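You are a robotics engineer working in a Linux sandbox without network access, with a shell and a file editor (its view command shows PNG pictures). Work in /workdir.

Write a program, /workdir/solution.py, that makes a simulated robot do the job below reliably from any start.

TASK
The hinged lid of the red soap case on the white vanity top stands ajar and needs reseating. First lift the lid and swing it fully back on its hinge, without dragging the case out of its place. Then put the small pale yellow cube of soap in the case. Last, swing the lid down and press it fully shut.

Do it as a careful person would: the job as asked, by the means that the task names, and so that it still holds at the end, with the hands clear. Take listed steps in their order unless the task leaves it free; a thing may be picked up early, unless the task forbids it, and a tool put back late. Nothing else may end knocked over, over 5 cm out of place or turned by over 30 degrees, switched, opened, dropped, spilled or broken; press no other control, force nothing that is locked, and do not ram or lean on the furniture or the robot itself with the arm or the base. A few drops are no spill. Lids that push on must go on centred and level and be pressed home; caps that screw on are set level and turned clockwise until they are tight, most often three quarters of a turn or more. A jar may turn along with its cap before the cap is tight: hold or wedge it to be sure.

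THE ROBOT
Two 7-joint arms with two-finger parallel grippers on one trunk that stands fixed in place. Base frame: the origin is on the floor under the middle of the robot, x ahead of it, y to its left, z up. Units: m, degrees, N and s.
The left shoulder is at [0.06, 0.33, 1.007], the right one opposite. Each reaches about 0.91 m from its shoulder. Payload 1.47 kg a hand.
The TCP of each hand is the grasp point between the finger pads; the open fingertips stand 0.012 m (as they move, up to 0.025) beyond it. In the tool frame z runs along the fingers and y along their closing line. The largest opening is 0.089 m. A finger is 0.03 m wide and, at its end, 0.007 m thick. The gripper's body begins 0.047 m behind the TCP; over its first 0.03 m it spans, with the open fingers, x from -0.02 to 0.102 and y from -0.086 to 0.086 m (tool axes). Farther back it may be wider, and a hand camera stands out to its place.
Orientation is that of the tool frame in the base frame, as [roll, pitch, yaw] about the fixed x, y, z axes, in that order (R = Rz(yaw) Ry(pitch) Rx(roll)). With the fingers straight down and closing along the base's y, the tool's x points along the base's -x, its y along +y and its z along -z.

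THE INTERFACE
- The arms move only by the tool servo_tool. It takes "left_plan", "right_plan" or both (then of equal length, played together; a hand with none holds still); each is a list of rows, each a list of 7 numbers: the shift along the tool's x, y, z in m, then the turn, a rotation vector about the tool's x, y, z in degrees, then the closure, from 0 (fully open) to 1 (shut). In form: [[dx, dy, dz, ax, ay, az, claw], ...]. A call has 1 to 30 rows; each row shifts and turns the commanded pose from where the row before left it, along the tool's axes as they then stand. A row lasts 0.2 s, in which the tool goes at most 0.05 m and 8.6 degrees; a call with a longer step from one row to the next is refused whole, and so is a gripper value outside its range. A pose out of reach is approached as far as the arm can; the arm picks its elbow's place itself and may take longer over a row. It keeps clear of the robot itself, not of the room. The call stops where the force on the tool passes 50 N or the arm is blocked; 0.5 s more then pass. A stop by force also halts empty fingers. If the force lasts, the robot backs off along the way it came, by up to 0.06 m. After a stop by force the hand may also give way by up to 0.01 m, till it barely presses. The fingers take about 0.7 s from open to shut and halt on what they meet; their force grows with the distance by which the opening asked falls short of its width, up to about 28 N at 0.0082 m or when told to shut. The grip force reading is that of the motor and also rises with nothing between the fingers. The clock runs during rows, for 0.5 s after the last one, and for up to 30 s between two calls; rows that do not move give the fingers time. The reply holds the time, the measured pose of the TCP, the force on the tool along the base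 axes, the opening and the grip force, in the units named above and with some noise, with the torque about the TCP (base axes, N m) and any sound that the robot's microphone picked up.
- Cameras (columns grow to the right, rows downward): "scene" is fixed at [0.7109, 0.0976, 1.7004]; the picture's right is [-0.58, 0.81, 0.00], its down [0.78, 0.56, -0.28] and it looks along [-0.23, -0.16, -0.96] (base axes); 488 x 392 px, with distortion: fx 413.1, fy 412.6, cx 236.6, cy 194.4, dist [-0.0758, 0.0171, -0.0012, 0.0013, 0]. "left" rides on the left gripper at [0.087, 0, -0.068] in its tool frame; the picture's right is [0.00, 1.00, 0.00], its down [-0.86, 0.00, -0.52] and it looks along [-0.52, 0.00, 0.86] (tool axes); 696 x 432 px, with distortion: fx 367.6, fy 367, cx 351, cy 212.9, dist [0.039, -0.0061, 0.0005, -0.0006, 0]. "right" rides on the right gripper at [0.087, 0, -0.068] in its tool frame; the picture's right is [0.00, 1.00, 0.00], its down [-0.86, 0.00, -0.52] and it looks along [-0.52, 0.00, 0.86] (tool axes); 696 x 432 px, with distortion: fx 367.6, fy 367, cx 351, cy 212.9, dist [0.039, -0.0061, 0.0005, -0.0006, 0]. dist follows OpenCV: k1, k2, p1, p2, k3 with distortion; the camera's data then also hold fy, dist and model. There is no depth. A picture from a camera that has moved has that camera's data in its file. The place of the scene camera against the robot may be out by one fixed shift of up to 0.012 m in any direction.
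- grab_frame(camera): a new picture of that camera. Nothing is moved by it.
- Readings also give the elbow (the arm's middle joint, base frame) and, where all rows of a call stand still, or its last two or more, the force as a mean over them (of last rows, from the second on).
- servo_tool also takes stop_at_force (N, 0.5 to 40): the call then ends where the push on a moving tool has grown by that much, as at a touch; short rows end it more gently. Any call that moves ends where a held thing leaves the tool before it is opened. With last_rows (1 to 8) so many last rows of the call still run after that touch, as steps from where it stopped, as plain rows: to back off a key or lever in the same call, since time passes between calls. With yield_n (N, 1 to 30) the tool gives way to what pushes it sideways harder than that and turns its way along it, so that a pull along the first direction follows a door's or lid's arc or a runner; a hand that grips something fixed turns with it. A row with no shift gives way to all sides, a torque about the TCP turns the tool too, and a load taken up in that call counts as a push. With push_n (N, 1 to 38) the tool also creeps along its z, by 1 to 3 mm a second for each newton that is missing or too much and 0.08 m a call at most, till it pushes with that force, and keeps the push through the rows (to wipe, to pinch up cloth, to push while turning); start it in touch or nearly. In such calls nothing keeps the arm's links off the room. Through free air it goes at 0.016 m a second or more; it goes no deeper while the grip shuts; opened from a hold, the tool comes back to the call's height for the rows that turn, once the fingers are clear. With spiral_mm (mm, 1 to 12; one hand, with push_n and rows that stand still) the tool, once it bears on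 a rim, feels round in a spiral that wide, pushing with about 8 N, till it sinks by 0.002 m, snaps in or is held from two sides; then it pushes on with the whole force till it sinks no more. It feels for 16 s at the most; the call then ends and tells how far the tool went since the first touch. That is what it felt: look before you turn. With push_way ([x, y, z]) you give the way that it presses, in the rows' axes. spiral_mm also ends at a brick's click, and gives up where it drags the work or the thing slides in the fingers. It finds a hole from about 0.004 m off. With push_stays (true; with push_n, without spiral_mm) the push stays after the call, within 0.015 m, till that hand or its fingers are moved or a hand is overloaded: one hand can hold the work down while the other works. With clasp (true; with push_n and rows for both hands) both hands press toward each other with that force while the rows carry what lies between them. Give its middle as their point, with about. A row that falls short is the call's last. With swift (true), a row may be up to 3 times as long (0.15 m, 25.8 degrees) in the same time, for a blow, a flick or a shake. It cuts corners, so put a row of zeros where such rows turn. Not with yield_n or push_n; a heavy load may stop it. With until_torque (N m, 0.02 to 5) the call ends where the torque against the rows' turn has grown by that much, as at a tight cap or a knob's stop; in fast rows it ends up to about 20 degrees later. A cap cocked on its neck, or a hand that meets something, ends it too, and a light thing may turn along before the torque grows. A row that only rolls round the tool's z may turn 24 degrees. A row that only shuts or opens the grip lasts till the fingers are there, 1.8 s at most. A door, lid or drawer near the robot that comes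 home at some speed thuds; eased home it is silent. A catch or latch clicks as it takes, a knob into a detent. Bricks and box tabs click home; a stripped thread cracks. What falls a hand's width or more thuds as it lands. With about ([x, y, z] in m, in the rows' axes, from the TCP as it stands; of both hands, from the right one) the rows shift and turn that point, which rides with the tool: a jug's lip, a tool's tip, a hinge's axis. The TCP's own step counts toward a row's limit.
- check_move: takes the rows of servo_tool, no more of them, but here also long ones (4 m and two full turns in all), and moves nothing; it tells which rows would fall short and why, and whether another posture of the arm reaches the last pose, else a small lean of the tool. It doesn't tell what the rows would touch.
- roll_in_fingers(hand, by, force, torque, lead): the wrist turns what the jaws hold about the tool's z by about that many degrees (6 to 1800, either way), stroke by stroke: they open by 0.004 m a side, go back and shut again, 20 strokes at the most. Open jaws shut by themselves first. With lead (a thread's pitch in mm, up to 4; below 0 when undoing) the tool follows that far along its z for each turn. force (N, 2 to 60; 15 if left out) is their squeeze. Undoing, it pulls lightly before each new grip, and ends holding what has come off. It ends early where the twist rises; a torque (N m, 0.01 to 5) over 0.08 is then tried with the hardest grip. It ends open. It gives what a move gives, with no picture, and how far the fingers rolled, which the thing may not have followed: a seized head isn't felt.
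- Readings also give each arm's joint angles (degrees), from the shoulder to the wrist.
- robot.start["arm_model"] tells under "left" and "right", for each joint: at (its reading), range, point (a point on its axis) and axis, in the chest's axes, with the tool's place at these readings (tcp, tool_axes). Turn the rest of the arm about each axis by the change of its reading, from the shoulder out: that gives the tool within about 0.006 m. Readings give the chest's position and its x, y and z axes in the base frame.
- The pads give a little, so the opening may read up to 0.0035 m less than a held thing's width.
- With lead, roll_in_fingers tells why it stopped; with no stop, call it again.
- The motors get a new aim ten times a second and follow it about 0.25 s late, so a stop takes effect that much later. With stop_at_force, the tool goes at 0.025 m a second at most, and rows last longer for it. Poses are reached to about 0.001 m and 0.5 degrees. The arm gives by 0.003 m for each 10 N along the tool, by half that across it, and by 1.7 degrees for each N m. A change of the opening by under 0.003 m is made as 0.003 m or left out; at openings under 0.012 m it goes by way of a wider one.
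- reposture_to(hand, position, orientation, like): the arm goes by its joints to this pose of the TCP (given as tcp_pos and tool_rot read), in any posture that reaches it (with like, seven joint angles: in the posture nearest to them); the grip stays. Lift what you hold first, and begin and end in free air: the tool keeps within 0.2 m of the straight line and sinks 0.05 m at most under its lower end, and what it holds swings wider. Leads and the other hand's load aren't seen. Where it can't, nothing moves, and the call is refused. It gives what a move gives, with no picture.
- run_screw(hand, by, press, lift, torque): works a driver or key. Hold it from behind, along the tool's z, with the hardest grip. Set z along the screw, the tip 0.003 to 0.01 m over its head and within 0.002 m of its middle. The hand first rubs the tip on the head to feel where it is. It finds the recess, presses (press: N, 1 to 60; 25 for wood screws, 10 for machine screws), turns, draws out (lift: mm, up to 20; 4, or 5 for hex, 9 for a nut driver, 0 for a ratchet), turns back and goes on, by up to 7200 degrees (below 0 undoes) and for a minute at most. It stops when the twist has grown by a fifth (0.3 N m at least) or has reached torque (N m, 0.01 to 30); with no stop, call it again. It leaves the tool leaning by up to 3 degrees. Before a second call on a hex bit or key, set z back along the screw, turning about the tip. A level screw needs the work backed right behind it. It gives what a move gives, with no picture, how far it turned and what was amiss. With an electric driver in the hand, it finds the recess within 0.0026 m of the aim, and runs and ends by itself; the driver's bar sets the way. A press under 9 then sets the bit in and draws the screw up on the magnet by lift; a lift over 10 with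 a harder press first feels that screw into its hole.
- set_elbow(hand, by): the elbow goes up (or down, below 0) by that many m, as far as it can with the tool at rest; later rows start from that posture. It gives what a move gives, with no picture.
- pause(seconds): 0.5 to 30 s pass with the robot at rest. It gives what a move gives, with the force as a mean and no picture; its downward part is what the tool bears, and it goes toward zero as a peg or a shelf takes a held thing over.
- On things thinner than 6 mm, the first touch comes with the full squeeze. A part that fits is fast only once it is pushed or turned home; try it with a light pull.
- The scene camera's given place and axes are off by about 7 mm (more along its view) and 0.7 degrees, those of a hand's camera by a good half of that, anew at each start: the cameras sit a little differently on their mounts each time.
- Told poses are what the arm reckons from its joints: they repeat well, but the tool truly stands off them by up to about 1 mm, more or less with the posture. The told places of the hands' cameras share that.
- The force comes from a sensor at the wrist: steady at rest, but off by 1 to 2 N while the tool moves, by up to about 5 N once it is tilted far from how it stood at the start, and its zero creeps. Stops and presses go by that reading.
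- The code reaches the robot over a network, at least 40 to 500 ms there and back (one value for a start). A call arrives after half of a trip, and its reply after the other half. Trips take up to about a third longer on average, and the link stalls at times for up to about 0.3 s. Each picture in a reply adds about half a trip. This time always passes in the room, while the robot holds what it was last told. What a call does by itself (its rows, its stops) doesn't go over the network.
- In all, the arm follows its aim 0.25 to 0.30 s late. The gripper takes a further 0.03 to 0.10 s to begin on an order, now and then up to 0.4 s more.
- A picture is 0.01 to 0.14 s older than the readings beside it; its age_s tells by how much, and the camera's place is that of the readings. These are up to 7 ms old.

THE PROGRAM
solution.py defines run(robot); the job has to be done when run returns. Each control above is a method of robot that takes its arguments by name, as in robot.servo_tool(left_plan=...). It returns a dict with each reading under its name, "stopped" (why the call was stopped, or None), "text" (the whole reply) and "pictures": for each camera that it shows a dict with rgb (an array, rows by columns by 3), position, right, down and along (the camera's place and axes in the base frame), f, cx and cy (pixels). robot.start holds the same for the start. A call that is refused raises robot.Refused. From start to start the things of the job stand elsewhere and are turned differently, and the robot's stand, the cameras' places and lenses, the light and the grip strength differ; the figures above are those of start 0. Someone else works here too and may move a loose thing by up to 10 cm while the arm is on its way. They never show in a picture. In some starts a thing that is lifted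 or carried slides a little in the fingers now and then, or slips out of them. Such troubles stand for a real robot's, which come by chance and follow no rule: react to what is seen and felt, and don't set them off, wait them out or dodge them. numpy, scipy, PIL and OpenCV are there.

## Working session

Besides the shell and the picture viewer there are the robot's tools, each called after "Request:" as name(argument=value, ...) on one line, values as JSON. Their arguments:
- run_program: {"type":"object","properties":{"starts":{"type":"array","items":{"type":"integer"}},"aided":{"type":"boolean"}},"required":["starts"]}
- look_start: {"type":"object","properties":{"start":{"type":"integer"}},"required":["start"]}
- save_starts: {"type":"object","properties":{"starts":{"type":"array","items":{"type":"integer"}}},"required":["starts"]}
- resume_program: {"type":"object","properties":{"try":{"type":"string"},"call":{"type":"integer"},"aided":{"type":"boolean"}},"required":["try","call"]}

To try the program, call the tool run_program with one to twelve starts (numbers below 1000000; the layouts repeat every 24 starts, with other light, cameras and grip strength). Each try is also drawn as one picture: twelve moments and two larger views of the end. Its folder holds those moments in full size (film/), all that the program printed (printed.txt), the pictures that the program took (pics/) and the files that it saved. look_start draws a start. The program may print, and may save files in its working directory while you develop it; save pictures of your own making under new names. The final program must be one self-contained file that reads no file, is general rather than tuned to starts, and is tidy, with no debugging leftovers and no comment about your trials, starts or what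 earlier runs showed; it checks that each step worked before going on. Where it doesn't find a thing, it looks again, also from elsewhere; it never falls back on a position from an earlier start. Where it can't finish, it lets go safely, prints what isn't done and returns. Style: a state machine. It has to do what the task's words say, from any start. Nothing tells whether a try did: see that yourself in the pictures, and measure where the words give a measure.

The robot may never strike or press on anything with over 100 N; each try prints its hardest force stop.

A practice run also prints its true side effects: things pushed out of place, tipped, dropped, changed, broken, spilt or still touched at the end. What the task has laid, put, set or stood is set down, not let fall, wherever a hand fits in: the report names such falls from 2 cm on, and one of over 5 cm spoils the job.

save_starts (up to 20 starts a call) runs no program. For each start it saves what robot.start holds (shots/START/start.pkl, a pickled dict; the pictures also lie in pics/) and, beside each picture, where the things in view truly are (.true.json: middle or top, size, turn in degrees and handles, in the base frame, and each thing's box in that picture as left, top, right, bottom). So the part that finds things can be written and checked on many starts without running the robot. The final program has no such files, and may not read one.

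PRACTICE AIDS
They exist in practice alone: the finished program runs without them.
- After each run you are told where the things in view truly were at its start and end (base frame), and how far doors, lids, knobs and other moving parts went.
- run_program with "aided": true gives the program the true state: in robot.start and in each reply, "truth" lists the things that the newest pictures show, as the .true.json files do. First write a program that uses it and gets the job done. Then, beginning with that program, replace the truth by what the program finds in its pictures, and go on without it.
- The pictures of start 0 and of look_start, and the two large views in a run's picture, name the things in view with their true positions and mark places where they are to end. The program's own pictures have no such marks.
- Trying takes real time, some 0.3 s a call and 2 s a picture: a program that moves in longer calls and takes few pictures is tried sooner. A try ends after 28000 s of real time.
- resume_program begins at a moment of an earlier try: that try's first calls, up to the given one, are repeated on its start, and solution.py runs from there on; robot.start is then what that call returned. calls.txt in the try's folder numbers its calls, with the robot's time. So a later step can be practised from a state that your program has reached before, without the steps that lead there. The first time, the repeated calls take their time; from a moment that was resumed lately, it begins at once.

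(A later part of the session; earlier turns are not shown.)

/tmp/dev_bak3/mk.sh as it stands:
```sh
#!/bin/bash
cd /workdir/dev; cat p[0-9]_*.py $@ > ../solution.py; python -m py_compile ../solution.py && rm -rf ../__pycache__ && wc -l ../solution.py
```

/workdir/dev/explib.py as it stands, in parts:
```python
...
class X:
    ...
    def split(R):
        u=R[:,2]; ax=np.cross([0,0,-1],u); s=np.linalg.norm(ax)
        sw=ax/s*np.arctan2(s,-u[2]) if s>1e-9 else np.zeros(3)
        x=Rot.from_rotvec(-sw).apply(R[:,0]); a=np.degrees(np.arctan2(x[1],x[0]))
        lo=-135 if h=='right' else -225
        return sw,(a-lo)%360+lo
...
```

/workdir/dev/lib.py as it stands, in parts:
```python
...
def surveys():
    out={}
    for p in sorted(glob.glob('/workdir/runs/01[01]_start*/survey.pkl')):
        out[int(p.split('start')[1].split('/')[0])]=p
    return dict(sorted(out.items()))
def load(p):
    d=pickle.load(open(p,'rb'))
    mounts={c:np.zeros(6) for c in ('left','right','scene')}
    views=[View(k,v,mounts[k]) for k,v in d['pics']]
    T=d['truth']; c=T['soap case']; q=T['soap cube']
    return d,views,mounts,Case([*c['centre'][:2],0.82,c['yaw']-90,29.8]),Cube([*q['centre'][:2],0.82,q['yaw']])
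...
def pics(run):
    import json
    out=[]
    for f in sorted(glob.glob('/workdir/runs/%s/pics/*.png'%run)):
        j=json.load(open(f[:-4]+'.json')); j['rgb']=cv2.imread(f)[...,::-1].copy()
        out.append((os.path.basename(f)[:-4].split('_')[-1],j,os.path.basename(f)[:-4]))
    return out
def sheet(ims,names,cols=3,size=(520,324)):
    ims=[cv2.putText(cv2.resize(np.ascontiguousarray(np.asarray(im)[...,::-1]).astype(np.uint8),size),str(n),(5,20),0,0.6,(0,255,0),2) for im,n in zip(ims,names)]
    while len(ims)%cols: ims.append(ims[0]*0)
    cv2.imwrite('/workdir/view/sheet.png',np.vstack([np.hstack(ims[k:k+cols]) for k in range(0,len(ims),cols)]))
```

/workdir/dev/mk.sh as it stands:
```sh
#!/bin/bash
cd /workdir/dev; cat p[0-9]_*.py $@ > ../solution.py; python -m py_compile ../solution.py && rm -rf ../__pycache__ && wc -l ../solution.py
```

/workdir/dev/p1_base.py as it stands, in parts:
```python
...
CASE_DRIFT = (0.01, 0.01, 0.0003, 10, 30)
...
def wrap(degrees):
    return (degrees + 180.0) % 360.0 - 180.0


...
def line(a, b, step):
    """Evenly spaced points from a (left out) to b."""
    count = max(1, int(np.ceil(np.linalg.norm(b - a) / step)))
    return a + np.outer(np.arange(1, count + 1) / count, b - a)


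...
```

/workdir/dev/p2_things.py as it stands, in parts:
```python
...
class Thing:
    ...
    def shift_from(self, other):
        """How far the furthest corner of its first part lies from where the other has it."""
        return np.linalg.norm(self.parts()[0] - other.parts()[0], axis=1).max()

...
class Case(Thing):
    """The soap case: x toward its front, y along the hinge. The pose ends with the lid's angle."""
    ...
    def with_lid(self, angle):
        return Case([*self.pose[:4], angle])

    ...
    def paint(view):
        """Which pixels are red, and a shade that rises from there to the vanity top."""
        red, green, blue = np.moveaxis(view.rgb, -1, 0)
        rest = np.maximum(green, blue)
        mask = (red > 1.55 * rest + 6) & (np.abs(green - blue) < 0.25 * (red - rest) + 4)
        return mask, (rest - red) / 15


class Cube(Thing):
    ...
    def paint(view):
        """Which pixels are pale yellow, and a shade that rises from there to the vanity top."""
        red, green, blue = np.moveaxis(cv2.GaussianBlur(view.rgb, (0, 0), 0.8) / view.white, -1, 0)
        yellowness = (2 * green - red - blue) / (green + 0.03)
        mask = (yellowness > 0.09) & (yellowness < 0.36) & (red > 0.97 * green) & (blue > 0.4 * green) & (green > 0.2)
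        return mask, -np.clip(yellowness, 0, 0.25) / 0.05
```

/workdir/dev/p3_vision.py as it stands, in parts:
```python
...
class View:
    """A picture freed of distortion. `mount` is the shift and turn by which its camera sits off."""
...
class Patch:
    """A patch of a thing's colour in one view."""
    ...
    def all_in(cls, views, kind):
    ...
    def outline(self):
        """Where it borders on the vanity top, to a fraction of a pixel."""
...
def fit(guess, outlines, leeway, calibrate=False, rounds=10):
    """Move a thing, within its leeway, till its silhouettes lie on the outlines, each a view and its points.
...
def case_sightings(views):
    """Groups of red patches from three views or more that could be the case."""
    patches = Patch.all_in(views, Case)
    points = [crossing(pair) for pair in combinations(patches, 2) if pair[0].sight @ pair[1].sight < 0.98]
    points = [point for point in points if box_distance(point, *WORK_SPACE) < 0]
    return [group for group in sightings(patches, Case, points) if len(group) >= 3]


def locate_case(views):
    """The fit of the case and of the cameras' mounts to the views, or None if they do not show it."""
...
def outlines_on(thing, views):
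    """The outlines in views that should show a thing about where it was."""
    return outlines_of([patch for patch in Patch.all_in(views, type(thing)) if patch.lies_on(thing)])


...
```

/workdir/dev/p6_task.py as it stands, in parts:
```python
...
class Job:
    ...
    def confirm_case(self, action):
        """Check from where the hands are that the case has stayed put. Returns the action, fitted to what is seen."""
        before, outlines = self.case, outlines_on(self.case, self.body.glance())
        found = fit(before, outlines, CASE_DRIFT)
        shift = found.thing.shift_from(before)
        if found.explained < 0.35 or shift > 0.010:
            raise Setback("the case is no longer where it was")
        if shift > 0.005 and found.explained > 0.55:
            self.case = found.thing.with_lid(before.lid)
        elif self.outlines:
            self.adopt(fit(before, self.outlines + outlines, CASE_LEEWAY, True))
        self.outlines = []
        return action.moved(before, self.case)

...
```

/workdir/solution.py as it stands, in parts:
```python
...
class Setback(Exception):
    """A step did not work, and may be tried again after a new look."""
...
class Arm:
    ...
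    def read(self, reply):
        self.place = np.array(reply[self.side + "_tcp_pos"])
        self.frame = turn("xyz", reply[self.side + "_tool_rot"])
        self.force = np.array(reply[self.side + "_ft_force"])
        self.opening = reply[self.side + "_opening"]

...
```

View /workdir/view/inside.png

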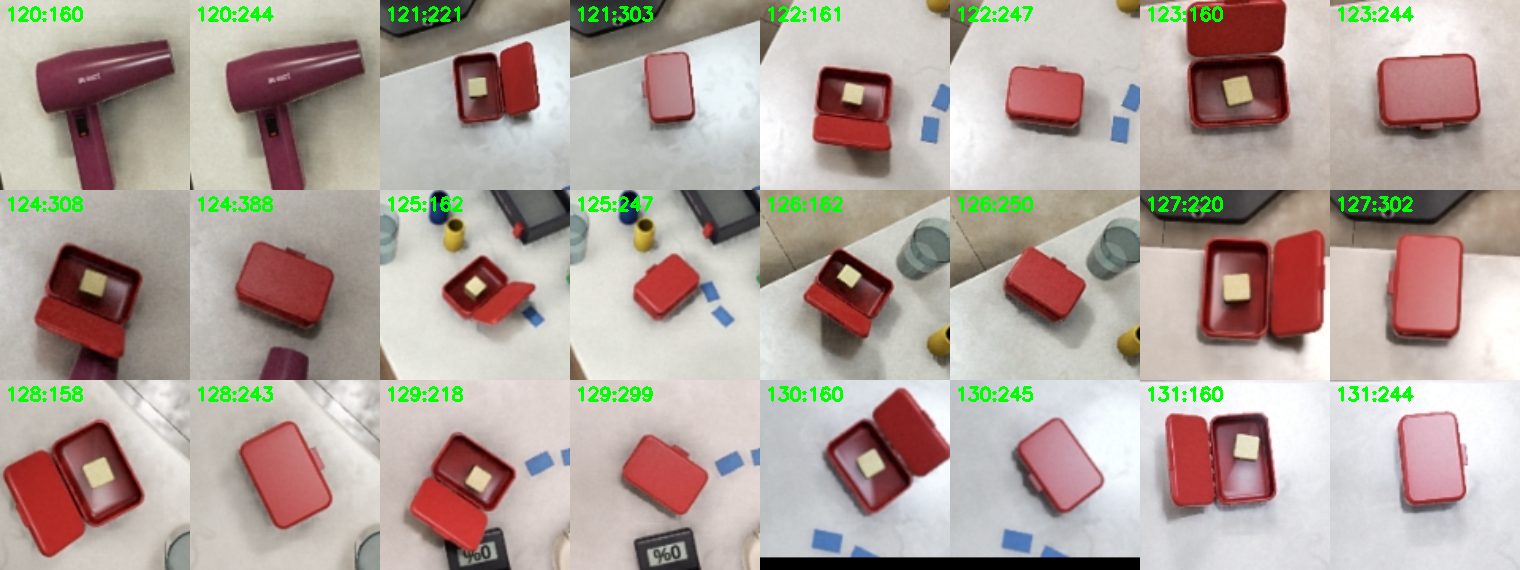

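View /workdir/view/sheet.png

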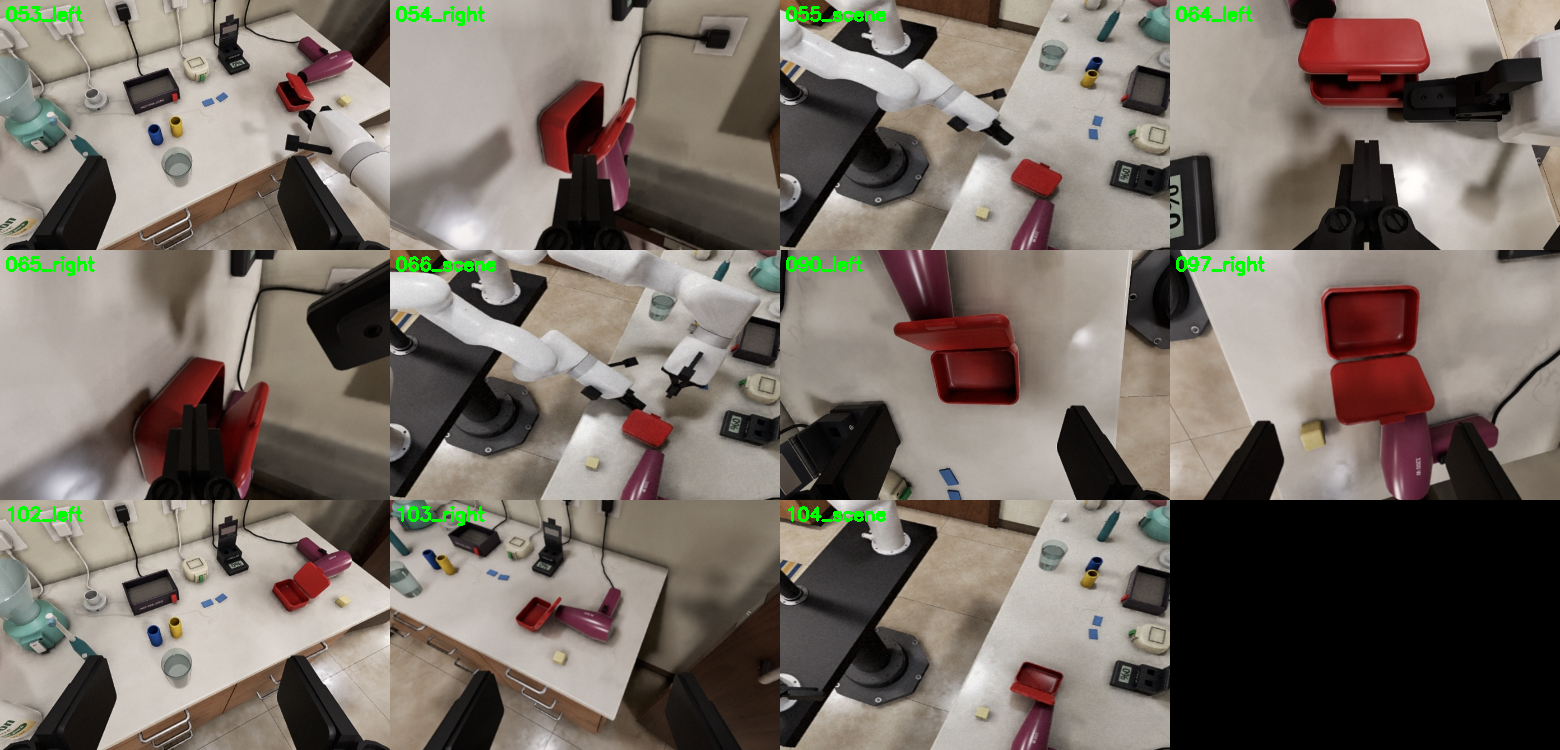

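Request:
run_program(starts=[148,172,196,220,244])

```text
start 148: the program ran to its end; ended at 723 s after 370 calls; force stops 0; side effects: none; picture: runs/039_start148/film.png
truly, at the start (base frame, m): soap case lid middle [0.649, -0.082, 0.875], turned to 29.8 degrees (shut 0.0, open 130.0); soap cube middle [0.57, -0.208, 0.832], turned -86.0 degrees; soap case middle [0.65, -0.075, 0.836], turned 168.0 degrees; hair dryer middle [0.749, -0.221, 0.852], turned -90.0 degrees; hair dryer switch middle [0.744, -0.262, 0.872], turned to -9.0 degrees (shut -9.0, open 9.0); drinking glass middle [0.569, 0.34, 0.868], turned -90.0 degrees
truly, at the end (base frame, m): soap case lid middle [0.655, -0.078, 0.858], turned to -0.0 degrees (shut 0.0, open 130.0); soap case middle [0.655, -0.078, 0.836], turned 175.0 degrees; brush head middle [0.678, 0.52, 1.032], turned to -0.0 degrees (shut 0.0, open 360.0); drinking glass middle [0.569, 0.34, 0.868], turned -90.0 degrees; toothbrush button middle [0.674, 0.52, 0.91], slid to -0.0 (shut 0.0, open 0.003)
truly, parts that move: soap case lid turns from 0 (shut) to 130 (open) degrees: 29.8 at the start, -0 to 130 on the way, -0 at the end; hair dryer switch turns from -9 (shut) to 9 (open) degrees: -9 at the start, -9 to -9 on the way, -9 at the end; toothbrush button slides from 0 (shut) to 3 (open) mm: -0 at the start, -0 to -0 on the way, -0 at the end; brush head turns from 0 (shut) to 360 (open) degrees: -0 at the start, -0 to -0 on the way, -0 at the end; charger contact lid turns from 0 (shut) to 100 (open) degrees: 100 at the start, 100 to 100 on the way, 100 at the end; vaporiser switch turns from -9 (shut) to 9 (open) degrees: -9 at the start, -9 to -9 on the way, -9 at the end;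 roller heater switch turns from -9 (shut) to 9 (open) degrees: -9 at the start, -9 to -9 on the way, -9 at the end; vanity top right drawer slides from 0 (shut) to 362 (open) mm: 0 at the start, 0 to 0 on the way, 0 at the end
Setback in taking the soap: the right hand did not get through: stopped in row 8 (right hand): the held thing left the tool; the commanded pose is now the measured one
Setback in putting the soap in the case: the right hand did not get through: stopped in row 8 (right hand): the held thing left the tool; the commanded pose is now the measured one
Done: the lid was swung back, the soap is in the case and the lid is shut.

start 172: the program ran to its end; ended at 409 s after 214 calls; force stops 0; side effects: none; picture: runs/039_start172/film.png
truly, at the start (base frame, m): soap case lid middle [0.649, -0.082, 0.875], turned to 29.8 degrees (shut 0.0, open 130.0); soap cube middle [0.57, -0.208, 0.832], turned -86.0 degrees; soap case middle [0.65, -0.075, 0.836], turned 168.0 degrees; drinking glass middle [0.569, 0.34, 0.868], turned -90.0 degrees
truly, at the end (base frame, m): soap case lid middle [0.656, -0.077, 0.858], turned to -0.0 degrees (shut 0.0, open 130.0); soap case middle [0.656, -0.078, 0.836], turned 174.0 degrees; brush head middle [0.678, 0.52, 1.032], turned to -0.0 degrees (shut 0.0, open 360.0); drinking glass middle [0.569, 0.34, 0.868], turned -90.0 degrees; toothbrush button middle [0.674, 0.52, 0.91], slid to -0.0 (shut 0.0, open 0.003)
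truly, parts that move: soap case lid turns from 0 (shut) to 130 (open) degrees: 29.8 at the start, -0 to 130 on the way, -0 at the end; brush head turns from 0 (shut) to 360 (open) degrees: -0 at the start, -0 to -0 on the way, -0 at the end; toothbrush button slides from 0 (shut) to 3 (open) mm: -0 at the start, -0 to -0 on the way, -0 at the end; charger contact lid turns from 0 (shut) to 100 (open) degrees: 100 at the start, 100 to 100 on the way, 100 at the end; vaporiser switch turns from -9 (shut) to 9 (open) degrees: -9 at the start, -9 to -9 on the way, -9 at the end; roller heater switch turns from -9 (shut) to 9 (open) degrees: -9 at the start, -9 to -9 on the way, -9 at the end; hair dryer switch turns from -9 (shut) to 9 (open) degrees: -9 at the start, -9 to -9 on the way, -9 at the end; vanity top right drawer slides from 0 (shut) to 362 (open) mm: 0 at the start, 0 to 0 on the way, 0 at the end
Done: the lid was swung back, the soap is in the case and the lid is shut.

start 196: the program ran to its end; ended at 605 s after 310 calls; force stops 0; side effects: none; picture: runs/039_start196/film.png
truly, at the start (base frame, m): soap case lid middle [0.649, -0.082, 0.875], turned to 29.8 degrees (shut 0.0, open 130.0); soap cube middle [0.57, -0.208, 0.832], turned -86.0 degrees; soap case middle [0.65, -0.075, 0.836], turned 168.0 degrees; drinking glass middle [0.569, 0.34, 0.868], turned -90.0 degrees; hair roller middle [0.689, 0.3, 0.851], turned -90.0 degrees
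truly, at the end (base frame, m): soap case lid middle [0.652, -0.079, 0.858], turned to -0.0 degrees (shut 0.0, open 130.0); soap case middle [0.652, -0.079, 0.836], turned 169.0 degrees; brush head middle [0.678, 0.52, 1.032], turned to -0.0 degrees (shut 0.0, open 360.0); drinking glass middle [0.569, 0.34, 0.868], turned -90.0 degrees; toothbrush button middle [0.674, 0.52, 0.91], slid to -0.0 (shut 0.0, open 0.003)
truly, parts that move: soap case lid turns from 0 (shut) to 130 (open) degrees: 29.8 at the start, -0 to 130 on the way, -0 at the end; brush head turns from 0 (shut) to 360 (open) degrees: -0 at the start, -0 to -0 on the way, -0 at the end; toothbrush button slides from 0 (shut) to 3 (open) mm: -0 at the start, -0 to -0 on the way, -0 at the end; charger contact lid turns from 0 (shut) to 100 (open) degrees: 100 at the start, 100 to 100 on the way, 100 at the end; vaporiser switch turns from -9 (shut) to 9 (open) degrees: -9 at the start, -9 to -9 on the way, -9 at the end; hair dryer switch turns from -9 (shut) to 9 (open) degrees: -9 at the start, -9 to -9 on the way, -9 at the end; roller heater switch turns from -9 (shut) to 9 (open) degrees: -9 at the start, -9 to -9 on the way, -9 at the end; vanity top right drawer slides from 0 (shut) to 362 (open) mm: 0 at the start, 0 to 0 on the way, 0 at the end
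Setback in swinging the lid down: the case is no longer where it was
Done: the lid was swung back, the soap is in the case and the lid is shut.

start 220: the program ran to its end; ended at 599 s after 316 calls; force stops 0; side effects: none; picture: runs/039_start220/film.png
truly, at the start (base frame, m): soap case lid middle [0.649, -0.082, 0.875], turned to 29.8 degrees (shut 0.0, open 130.0); soap cube middle [0.57, -0.208, 0.832], turned -86.0 degrees; soap case middle [0.65, -0.075, 0.836], turned 168.0 degrees; drinking glass middle [0.569, 0.34, 0.868], turned -90.0 degrees
truly, at the end (base frame, m): soap case lid middle [0.658, -0.078, 0.858], turned to -0.0 degrees (shut 0.0, open 130.0); soap case middle [0.658, -0.078, 0.836], turned 175.0 degrees; brush head middle [0.678, 0.52, 1.032], turned to -0.0 degrees (shut 0.0, open 360.0); drinking glass middle [0.569, 0.34, 0.868], turned -90.0 degrees; toothbrush button middle [0.674, 0.52, 0.91], slid to -0.0 (shut 0.0, open 0.003)
truly, parts that move: soap case lid turns from 0 (shut) to 130 (open) degrees: 29.8 at the start, -0 to 130 on the way, -0 at the end; brush head turns from 0 (shut) to 360 (open) degrees: -0 at the start, -0 to -0 on the way, -0 at the end; toothbrush button slides from 0 (shut) to 3 (open) mm: -0 at the start, -0 to -0 on the way, -0 at the end; charger contact lid turns from 0 (shut) to 100 (open) degrees: 100 at the start, 100 to 100 on the way, 100 at the end; vaporiser switch turns from -9 (shut) to 9 (open) degrees: -9 at the start, -9 to -9 on the way, -9 at the end; hair dryer switch turns from -9 (shut) to 9 (open) degrees: -9 at the start, -9 to -9 on the way, -9 at the end; roller heater switch turns from -9 (shut) to 9 (open) degrees: -9 at the start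, -9 to -9 on the way, -9 at the end; vanity top right drawer slides from 0 (shut) to 362 (open) mm: 0 at the start, 0 to 0 on the way, 0 at the end
Setback in taking the soap: the cube does not show where it was
Done: the lid was swung back, the soap is in the case and the lid is shut.

start 244: the program ran to its end; ended at 412 s after 213 calls; force stops 0; side effects: none; picture: runs/039_start244/film.png
truly, at the start (base frame, m): soap case lid middle [0.649, -0.082, 0.875], turned to 29.8 degrees (shut 0.0, open 130.0); soap cube middle [0.57, -0.208, 0.832], turned -86.0 degrees; soap case middle [0.65, -0.075, 0.836], turned 168.0 degrees; drinking glass middle [0.569, 0.34, 0.868], turned -90.0 degrees; hair dryer middle [0.749, -0.221, 0.852], turned -90.0 degrees; hair dryer switch middle [0.744, -0.262, 0.872], turned to -9.0 degrees (shut -9.0, open 9.0); hair roller middle [0.689, 0.3, 0.851], turned -90.0 degrees
truly, at the end (base frame, m): soap case lid middle [0.648, -0.078, 0.858], turned to -0.0 degrees (shut 0.0, open 130.0); soap case middle [0.648, -0.078, 0.836], turned 168.0 degrees; brush head middle [0.678, 0.52, 1.032], turned to -0.0 degrees (shut 0.0, open 360.0); drinking glass middle [0.569, 0.34, 0.868], turned -90.0 degrees; toothbrush button middle [0.674, 0.52, 0.91], slid to -0.0 (shut 0.0, open 0.003)
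truly, parts that move: soap case lid turns from 0 (shut) to 130 (open) degrees: 29.8 at the start, -0 to 130 on the way, -0 at the end; hair dryer switch turns from -9 (shut) to 9 (open) degrees: -9 at the start, -9 to -9 on the way, -9 at the end; toothbrush button slides from 0 (shut) to 3 (open) mm: -0 at the start, -0 to -0 on the way, -0 at the end; brush head turns from 0 (shut) to 360 (open) degrees: -0 at the start, -0 to -0 on the way, -0 at the end; charger contact lid turns from 0 (shut) to 100 (open) degrees: 100 at the start, 100 to 100 on the way, 100 at the end; vaporiser switch turns from -9 (shut) to 9 (open) degrees: -9 at the start, -9 to -9 on the way, -9 at the end; roller heater switch turns from -9 (shut) to 9 (open) degrees: -9 at the start, -9 to -9 on the way, -9 at the end; vanity top right drawer slides from 0 (shut) to 362 (open) mm: 0 at the start, 0 to 0 on the way, 0 at the end
Done: the lid was swung back, the soap is in the case and the lid is shut.
```

```bash
cd /workdir/dev && cat > t_a.py <<'E'
from lib import *
P={n:j for c,j,n in pics('038_start120')}
S=[(P[n]['rgb'],'120:'+n) for n in ('160_scene','244_scene')]
P={n:j for c,j,n in pics('038_start124')}
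S+=[(P[n]['rgb'][230:392,200:402],'124:'+n) for n in ('013_scene','104_scene')]
sheet([a for a,b in S],[b for a,b in S],4,(390,313))
E
python t_a.py
```

```text
(no output)
```

View /workdir/view/sheet.png

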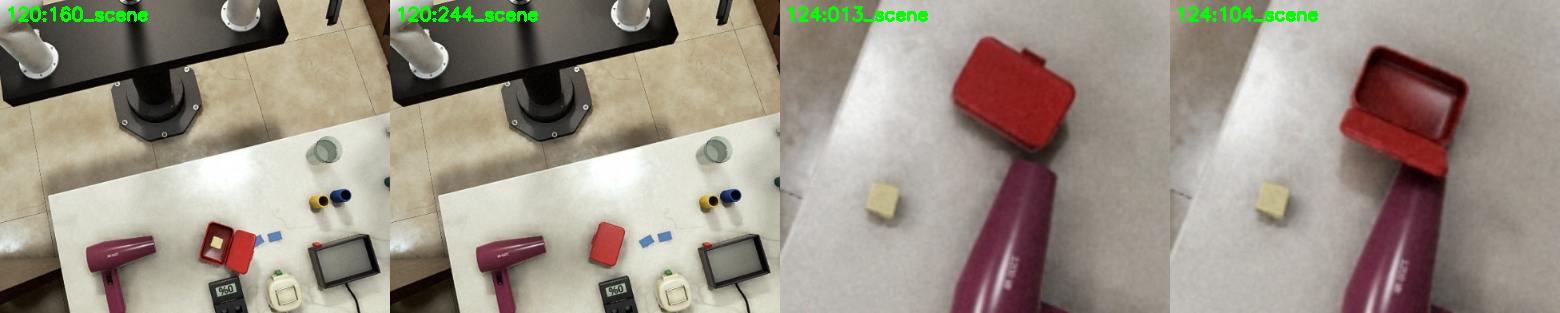

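```bash
cd /workdir/dev && cat > t_a.py <<'E'
from lib import *
P=pics('039_start196')
print(' '.join(n for c,j,n in P))
E
python t_a.py
```

```text
000_left 000_right 000_scene 011_left 012_right 013_scene 017_left 020_left 024_left 032_right 036_right 040_right 052_left 053_right 054_scene 063_left 064_right 065_scene 088_left 095_right 099_left 100_right 101_scene 104_right 108_right 112_scene 119_right 121_right 129_left 130_right 131_scene 144_left 151_right 155_left 156_right 157_scene 164_left 165_right 166_scene 175_left 176_right 177_scene 198_left 199_right 200_scene 203_left 206_left 213_left 216_left 223_right 226_right 232_right 236_right 242_left 245_left 249_left 255_right 258_right 262_right 272_left 273_right 274_scene 281_left 282_right 283_scene 302_left 308_right 313_left 314_right 315_scene 320_left 321_right 322_scene 333_left 340_right 344_left 345_right 346_scene
```

```bash
cd /workdir/dev && cat > t_a.py <<'E'
from lib import *
P=pics('039_start196')
S=[(j['rgb'],n) for c,j,n in P if 144<=int(n[:3])<=177 or int(n[:3])==200][:12]
sheet([a for a,b in S],[b for a,b in S],4,(390,250))
E
python t_a.py
```

```text
(no output)
```

View /workdir/view/sheet.png

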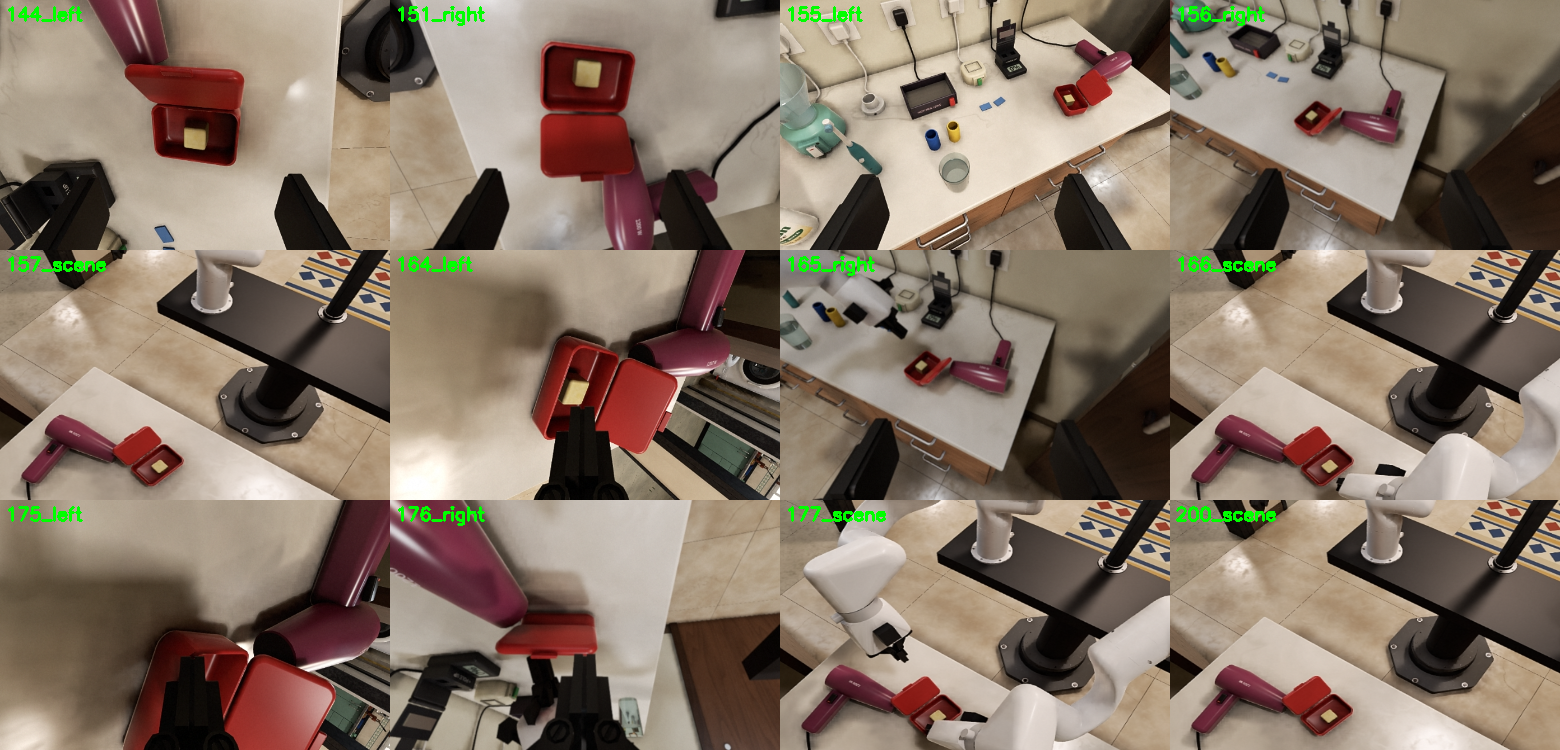

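```bash
cd /workdir/dev && cat > t_a.py <<'E'
from lib import *
P={n:(c,j) for c,j,n in pics('039_start196')}
N=['175_left','176_right','177_scene','198_left','199_right','200_scene']
ims=[]
for n in N:
    c,j=P[n]; v=View(c,j,np.zeros(6)); m,sh=Case.paint(v)
    im=v.rgb.copy(); im[m]=im[m]*0.5+(0,120,0)
    for p in Patch.all_in([v],Case):
        for q in p.outline(): cv2.circle(im,tuple(np.rint(q).astype(int).tolist()),2,(0,0,255),-1)
    ims.append(im); print(n,v.white)
sheet(ims,N,3)
E
python t_a.py; cat t_col.py colours.py | head -60
```

```text
175_left [171.96881 156.00545 138.14297]
176_right [193.09438 185.00888 175.63377]
177_scene [196.9153  185.84195 177.47215]
198_left [210.28302 198.30844 182.23093]
199_right [174.4061  166.12697 155.121  ]
200_scene [200.58507 184.12816 166.39671]
from lib import *
import sys
def idx(v):
    r,g,b=np.moveaxis(cv2.GaussianBlur(v.rgb,(0,0),0.8)/v.white,-1,0)
    return b/((r+g)/2+0.03),(2*g-r-b)/(g+0.03),(r-g)/(g+0.03),g
d=pickle.load(open('/workdir/runs/012_start1/log.pkl','rb'))
ims=[]
for st,cam,p,T in d['pics']:
    if st=='FIND_SOAP' and cam=='left':
        v=View(cam,p,np.zeros(6))
        if v.position[2]<0.99 and len(ims)<2:
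            w,e,rg,g=idx(v)
            ims.append(np.hstack([Cube.paint(v)[0]*255,np.clip(e*600+60,0,255)]))
cv2.imwrite('/workdir/view/a.png',np.vstack(ims).astype(np.uint8))
rows=[]
for s,p in surveys().items():
    d,views,mounts,tc,tq=load(p)
    O=outlines_of(showing(Patch.all_in(views[3:],Case),Case,tc.middle))
    r=fit(tc,O,[.05,.05,.05,60,40],True,12)
    for c,ch in r.mount_changes.items(): mounts[c]+=ch
    for v in views[3:]:
        sil=v.silhouette(tq); core=ndimage.binary_erosion(sil,iterations=3)
        if core.sum()<15: continue
        ring=ndimage.binary_dilation(sil,iterations=12)&~ndimage.binary_dilation(sil,iterations=5)
        w,e,rg,g=idx(v)
        if np.median(g[core])<0.3 or np.median(w[core])>0.9: continue
        rows.append([s,*np.percentile(w[core],[10,90]),*np.percentile(e[core],[10,50,90]),*np.percentile(rg[core],[10,90]),np.percentile(w[ring],10),np.percentile(e[ring],90),np.median(e[ring])])
rows=np.array(rows); print(len(rows)); np.set_printoptions(suppress=True,linewidth=200)
print('w10 w90 e10 e50 e90 rg10 rg90 ringw10 ringe90 ringe50'); print(np.round(np.percentile(rows[:,1:],[0,2,10,50,90,98,100],axis=0),3))
import json,cv2,numpy as np,pickle
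def proj(c,P):
    q=(np.atleast_2d(P)-c['position'])@np.array([c['right'],c['down'],c['along']]).T
    K=np.array([[c['f'],0,c['cx']],[0,c['fy'],c['cy']],[0,0,1]])
    return cv2.projectPoints(q,np.zeros(3),np.zeros(3),K,c['dist'])[0][:,0]
for s in range(0,24):
    d=pickle.load(open(f'shots/{s}/start.pkl','rb'))
    line=f'{s:2d}'
    for cam in ['scene','right']:
        c=d['pictures'][cam]; im=c['rgb']
        T={t['name']:t for t in json.load(open(f'shots/{s}/pics/000_{cam}.true.json'))['things']}
        line+=f' |{cam[0]} f{c["f"]:.0f}'
        for n in ['soap case lid','soap cube']:
            if 'box' not in T.get(n,{}): continue
            l,t,r,b=T[n]['box']; u,v=(l+r)//2,(t+b)//2
            line+=' %s%s'%(n[-3:],np.median(im[v-2:v+3,u-2:u+3].reshape(-1,3),0).astype(int))
            if n=='soap cube': line+=' top%s'%np.median(im[max(t-12,0):b+12,max(l-12,0):r+12].reshape(-1,3),0).astype(int)
    print(line)
```

View /workdir/view/sheet.png

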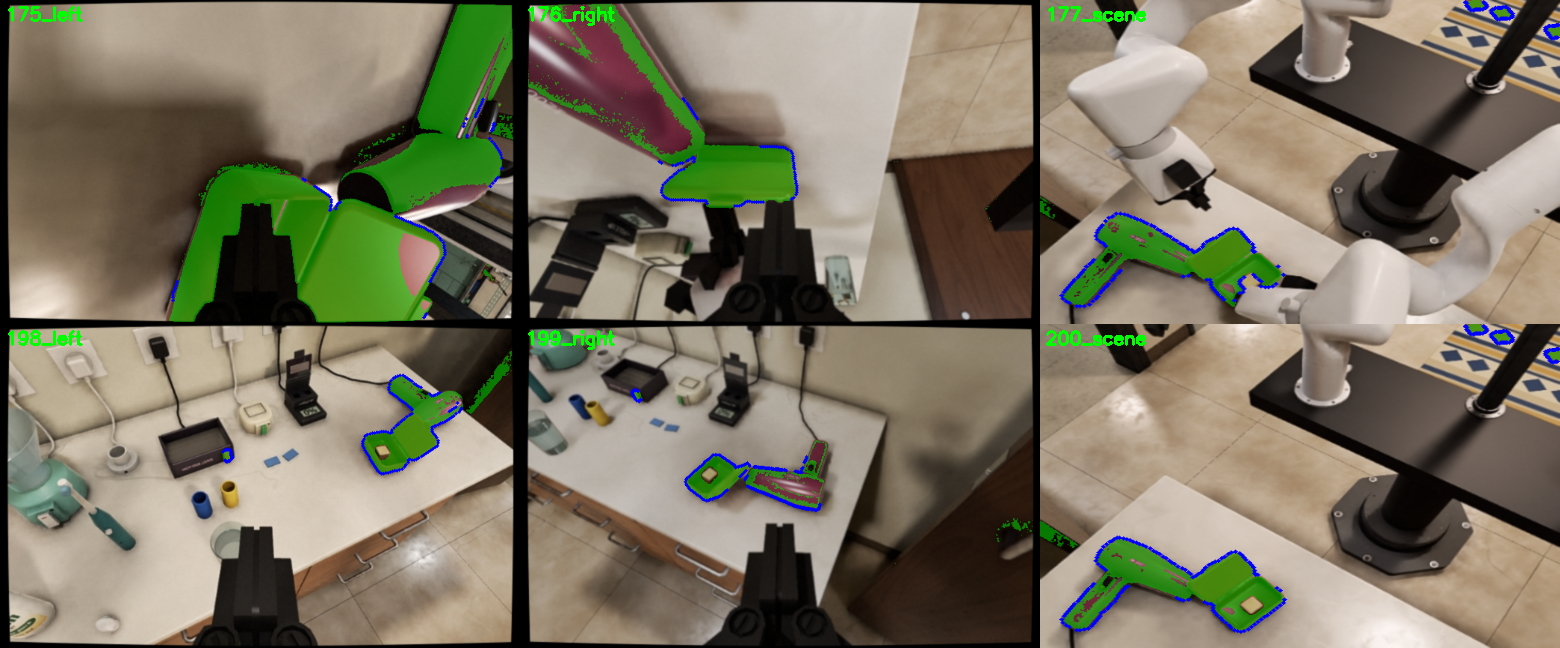

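```bash
cd /workdir/dev && cat > t_hue.py <<'E'
from lib import *
from multiprocessing import Pool
import json
runs=sorted(os.path.basename(r) for r in glob.glob('/workdir/runs/03[5-9]_*')+glob.glob('/workdir/runs/021_*'))
edges=np.linspace(-0.4,0.8,61)
def one(run):
    out=[]
    for c,j,n in pics(run)[::2]:
        v=View(c,j,np.zeros(6)); row=[]
        for rgb in (v.rgb, v.rgb/v.white*v.white[1]):
            r,g,b=np.moveaxis(rgb,-1,0); rest=np.maximum(g,b)
            m=(r>1.45*rest+6)&(r>35)
            m=cv2.erode(m.astype(np.uint8),np.ones((5,5)))>0
            row.append(np.histogram(((b-g)/(r-rest+16))[m],edges)[0])
        out.append((run,n,c,v.white,row))
    return out
with Pool(8) as p: R=sum(p.map(one,runs),[])
pickle.dump(R,open('/tmp/hue.pkl','wb'))
ims=[]
for k in (0,1):
    rows=[]
    for run in runs:
        for cam in ('scene','left','right'):
            h=sum(x[4][k] for x in R if x[0]==run and x[2]==cam)
            rows.append(np.sqrt(h/h.max()))
    im=cv2.applyColorMap((np.array(rows)*255).astype(np.uint8),cv2.COLORMAP_TURBO)
    im=cv2.resize(im,None,fx=10,fy=4,interpolation=cv2.INTER_NEAREST)
    for t in np.arange(-0.4,0.81,0.1):
        x=int((t+0.4)/1.2*600); cv2.line(im,(x,0),(x,im.shape[0]),(255,255,255),1); cv2.putText(im,'%.1f'%t,(x+2,12),0,0.4,(255,255,255),1)
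    ims.append(im)
cv2.imwrite('/workdir/view/a.png',np.hstack(ims))
W=np.array([x[3]/x[3][1] for x in R]); print(len(R),np.percentile(W,[0,1,10,50,90,99,100],axis=0).round(3))
E
time python t_hue.py; nproc
```

```text
1697 [[0.922 1.    0.737]
 [0.957 1.    0.879]
 [0.984 1.    0.937]
 [1.02  1.    0.971]
 [1.059 1.    1.007]
 [1.104 1.    1.04 ]
 [1.433 1.    1.054]]
2/workdir/dev/t_hue.py:14: RuntimeWarning: divide by zero encountered in divide
  row.append(np.histogram(((b-g)/(r-rest+16))[m],edges)[0])
/workdir/dev/t_hue.py:14: RuntimeWarning: divide by zero encountered in divide
  row.append(np.histogram(((b-g)/(r-rest+16))[m],edges)[0])
/workdir/dev/t_hue.py:14: RuntimeWarning: divide by zero encountered in divide
  row.append(np.histogram(((b-g)/(r-rest+16))[m],edges)[0])
/workdir/dev/t_hue.py:14: RuntimeWarning: divide by zero encountered in divide
  row.append(np.histogram(((b-g)/(r-rest+16))[m],edges)[0])
/workdir/dev/t_hue.py:14: RuntimeWarning: divide by zero encountered in divide
  row.append(np.histogram(((b-g)/(r-rest+16))[m],edges)[0])
/workdir/dev/t_hue.py:14: RuntimeWarning: divide by zero encountered in divide
  row.append(np.histogram(((b-g)/(r-rest+16))[m],edges)[0])
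/workdir/dev/t_hue.py:14: RuntimeWarning: divide by zero encountered in divide
  row.append(np.histogram(((b-g)/(r-rest+16))[m],edges)[0])
/workdir/dev/t_hue.py:14: RuntimeWarning: divide by zero encountered in divide
  row.append(np.histogram(((b-g)/(r-rest+16))[m],edges)[0])

real	0m58.411s
user	1m44.729s
sys	0m6.985s
```

View /workdir/view/a.png

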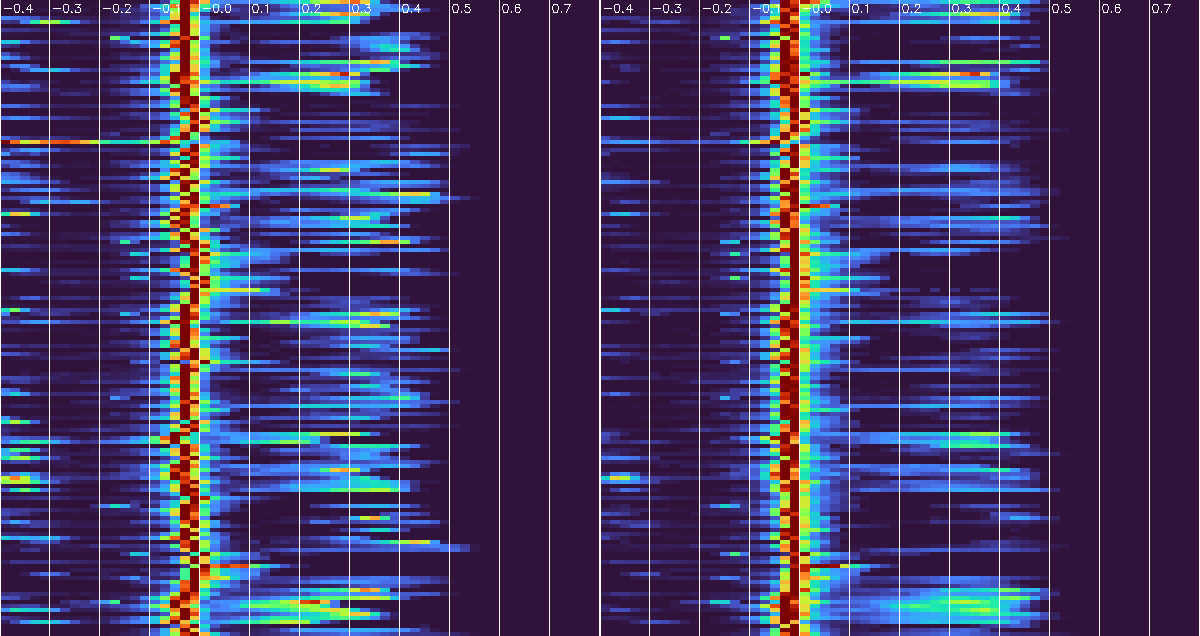

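```bash
cd /workdir/dev && cat > t_paint.py <<'E'
from lib import *
from multiprocessing import Pool
import sys
runs=sorted(os.path.basename(r) for r in glob.glob('/workdir/runs/03[5-9]_*')+glob.glob('/workdir/runs/04*'))
truth={}
for s,p in surveys().items():
    T=pickle.load(open(p,'rb'))['truth']['soap case']; truth[s]=Case([*T['centre'][:2],0.82,T['yaw']-90,29.8])
import json
for s in range(24):
    if s not in truth:
        for cam in ('scene','left','right'):
            for t in json.load(open(f'/workdir/shots/{s}/pics/000_{cam}.true.json'))['things']:
                if t['name']=='soap case': truth[s]=Case([*t['centre'][:2],0.82,t['yaw']-90,29.8])
def make(limit,wb,ratio=1.55):
    def paint(view):
        rgb=view.rgb/np.clip(view.white/view.white[1],0.88,1.12) if wb else view.rgb
        red,green,blue=np.moveaxis(rgb,-1,0); rest=np.maximum(green,blue)
        mask=(red>ratio*rest+6)&(green-blue<0.25*(red-rest)+4)&(blue-green<limit*(red-rest)+3)
        return mask,(rest-red)/15
    return paint
variants={'old':Case.paint,'wb.12':make(0.12,True),'wb.12r1.5':make(0.12,True,1.5),'wb.17':make(0.17,True)}
def one(run):
    P=pics(run); tc=truth[int(run.split('start')[1])%24]; out={}
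    mounts={c:np.zeros(6) for c in ('left','right','scene')}
    V=[View(c,j,mounts[c]) for c,j,n in P]
    for name,paint in variants.items():
        Case.paint=staticmethod(paint)
        for c in mounts: mounts[c][:]=0
        first=len(case_sightings(V[3:6]))
        f=locate_case(V[3:12])
        if not f: out[name]=(first,None,[]); continue
        for c,ch in f.mount_changes.items(): mounts[c]+=ch
        case=f.thing; err=[*(case.foot-tc.foot)*1000,wrap(case.heading-tc.heading),case.lid-29.8,f.explained]
        ex=[]
        for k in range(12,len(P)-2):
            if [p[0] for p in P[k:k+3]]==['left','right','scene']:
                fs=[fit(case.with_lid(l),outlines_on(case.with_lid(l),V[k:k+3]),CASE_DRIFT) for l in (0,34,130)]
                b=max(fs,key=lambda f:f.explained); ex.append((P[k][2][:3],b.explained,b.thing.shift_from(case)))
                if b.explained>0.65 and b.thing.shift_from(case)<0.02: case=b.thing
        out[name]=(first,err,ex)
    return run,out
with Pool(2) as p: R=dict(p.map(one,runs))
pickle.dump(R,open('/tmp/paint.pkl','wb'))
np.set_printoptions(suppress=True,linewidth=200,precision=2)
for name in variants:
    E=np.array([o[name][1] for o in R.values() if o[name][1]]); X=np.array([e[1] for o in R.values() for e in o[name][2]])
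    print(name,len(E),'of',len(R),'first glance',sum(o[name][0]>0 for o in R.values()),'mean',E.mean(0),'sd',E.std(0),'min expl',E[:,5].min())
    print('   glances',len(X),np.percentile(X,[0,1,3,10,50]),[(r[4:],e[0],round(float(e[1]),2)) for r,o in R.items() for e in o[name][2] if e[1]<0.55])
E
time timeout 570 python t_paint.py
```

```text
old 43 of 43 first glance 43 mean [-0.06 -0.2   0.92  0.12  0.35  0.92] sd [0.54 0.49 1.32 0.23 0.53 0.02] min expl 0.875788518688961
   glances 463 [0.   0.48 0.59 0.68 0.87] [('start107', '134', 0.48), ('start113', '062', 0.45), ('start114', '128', 0.54), ('start116', '135', 0.52), ('start121', '064', 0.33), ('start122', '178', 0.5), ('start148', '120', 0.54), ('start196', '175', 0.0), ('start220', '118', 0.47), ('start220', '284', 0.44)]
wb.12 43 of 43 first glance 43 mean [-0.04 -0.19  0.94  0.12  0.34  0.92] sd [0.55 0.49 1.33 0.23 0.5  0.02] min expl 0.8756734274256834
   glances 463 [0.41 0.51 0.59 0.68 0.88] [('start107', '134', 0.41), ('start113', '062', 0.47), ('start114', '128', 0.54), ('start116', '135', 0.5), ('start118', '065', 0.51), ('start121', '064', 0.41), ('start122', '178', 0.5), ('start148', '120', 0.52), ('start220', '118', 0.51), ('start220', '284', 0.53)]
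wb.12r1.5 43 of 43 first glance 43 mean [-0.05 -0.19  0.93  0.12  0.35  0.92] sd [0.55 0.49 1.33 0.23 0.51 0.02] min expl 0.8760842681051894
   glances 463 [0.42 0.51 0.6  0.68 0.88] [('start107', '134', 0.44), ('start113', '062', 0.47), ('start114', '128', 0.54), ('start116', '135', 0.5), ('start118', '065', 0.51), ('start121', '064', 0.42), ('start122', '178', 0.51), ('start148', '120', 0.53), ('start220', '118', 0.51), ('start220', '284', 0.53)]
wb.17 43 of 43 first glance 43 mean [-0.04 -0.19  0.94  0.12  0.34  0.92] sd [0.55 0.49 1.33 0.23 0.5  0.02] min expl 0.8756734274256834
   glances 463 [0.41 0.51 0.59 0.68 0.88] [('start107', '134', 0.41), ('start113', '062', 0.47), ('start114', '128', 0.54), ('start116', '135', 0.5), ('start118', '065', 0.51), ('start121', '064', 0.41), ('start122', '178', 0.5), ('start148', '120', 0.52), ('start220', '118', 0.51), ('start220', '284', 0.53)]
real	5m55.596s
user	10m16.928s
sys	0m7.158s
```

```bash
cd /workdir/dev && cp -r /workdir/dev /tmp/dev_bak4 && cp ../solution.py /tmp/final_v2.py && python - <<'E'
def sub(f,a,b):
    s=open(f).read(); assert s.count(a)==1,(f,a,s.count(a)); open(f,'w').write(s.replace(a,b))
sub('p2_things.py','''        """Which pixels are red, and a shade that rises from there to the vanity top."""
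        red, green, blue = np.moveaxis(view.rgb, -1, 0)
        rest = np.maximum(green, blue)
        mask = (red > 1.55 * rest + 6) & (np.abs(green - blue) < 0.25 * (red - rest) + 4)
        return mask, (rest - red) / 15
''','''        """Which pixels are red, not brown or plum, and a shade that rises from there to the vanity top."""
        cast = np.clip(view.white / view.white[1], 0.88, 1.12)
        red, green, blue = np.moveaxis(view.rgb / cast, -1, 0)
        rest = np.maximum(green, blue)
        brown, plum = green - blue > 0.25 * (red - rest) + 4, blue - green > 0.13 * (red - rest) + 3
        return (red > 1.5 * rest + 6) & ~brown & ~plum, (rest - red) / 15
''')
sub('p6_task.py','''        if found.explained < 0.35 or shift > 0.010:
            raise Setback("the case is no longer where it was")
''','''        if found.explained < 0.35 or shift > 0.010:
            self.failed.append(action)
            raise Setback("the case does not show where it was")
''')
E
./mk.sh; awk 'length>120' ../solution.py; grep -n "def paint" -A9 ../solution.py | head -12
```

```text
1511 ../solution.py
367:    def paint(view):
368-        """Which pixels are red, not brown or plum, and a shade that rises from there to the vanity top."""
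369-        cast = np.clip(view.white / view.white[1], 0.88, 1.12)
370-        red, green, blue = np.moveaxis(view.rgb / cast, -1, 0)
371-        rest = np.maximum(green, blue)
372-        brown, plum = green - blue > 0.25 * (red - rest) + 4, blue - green > 0.13 * (red - rest) + 3
373-        return (red > 1.5 * rest + 6) & ~brown & ~plum, (rest - red) / 15
374-
375-
376-class Cube(Thing):
--
390:    def paint(view):
```

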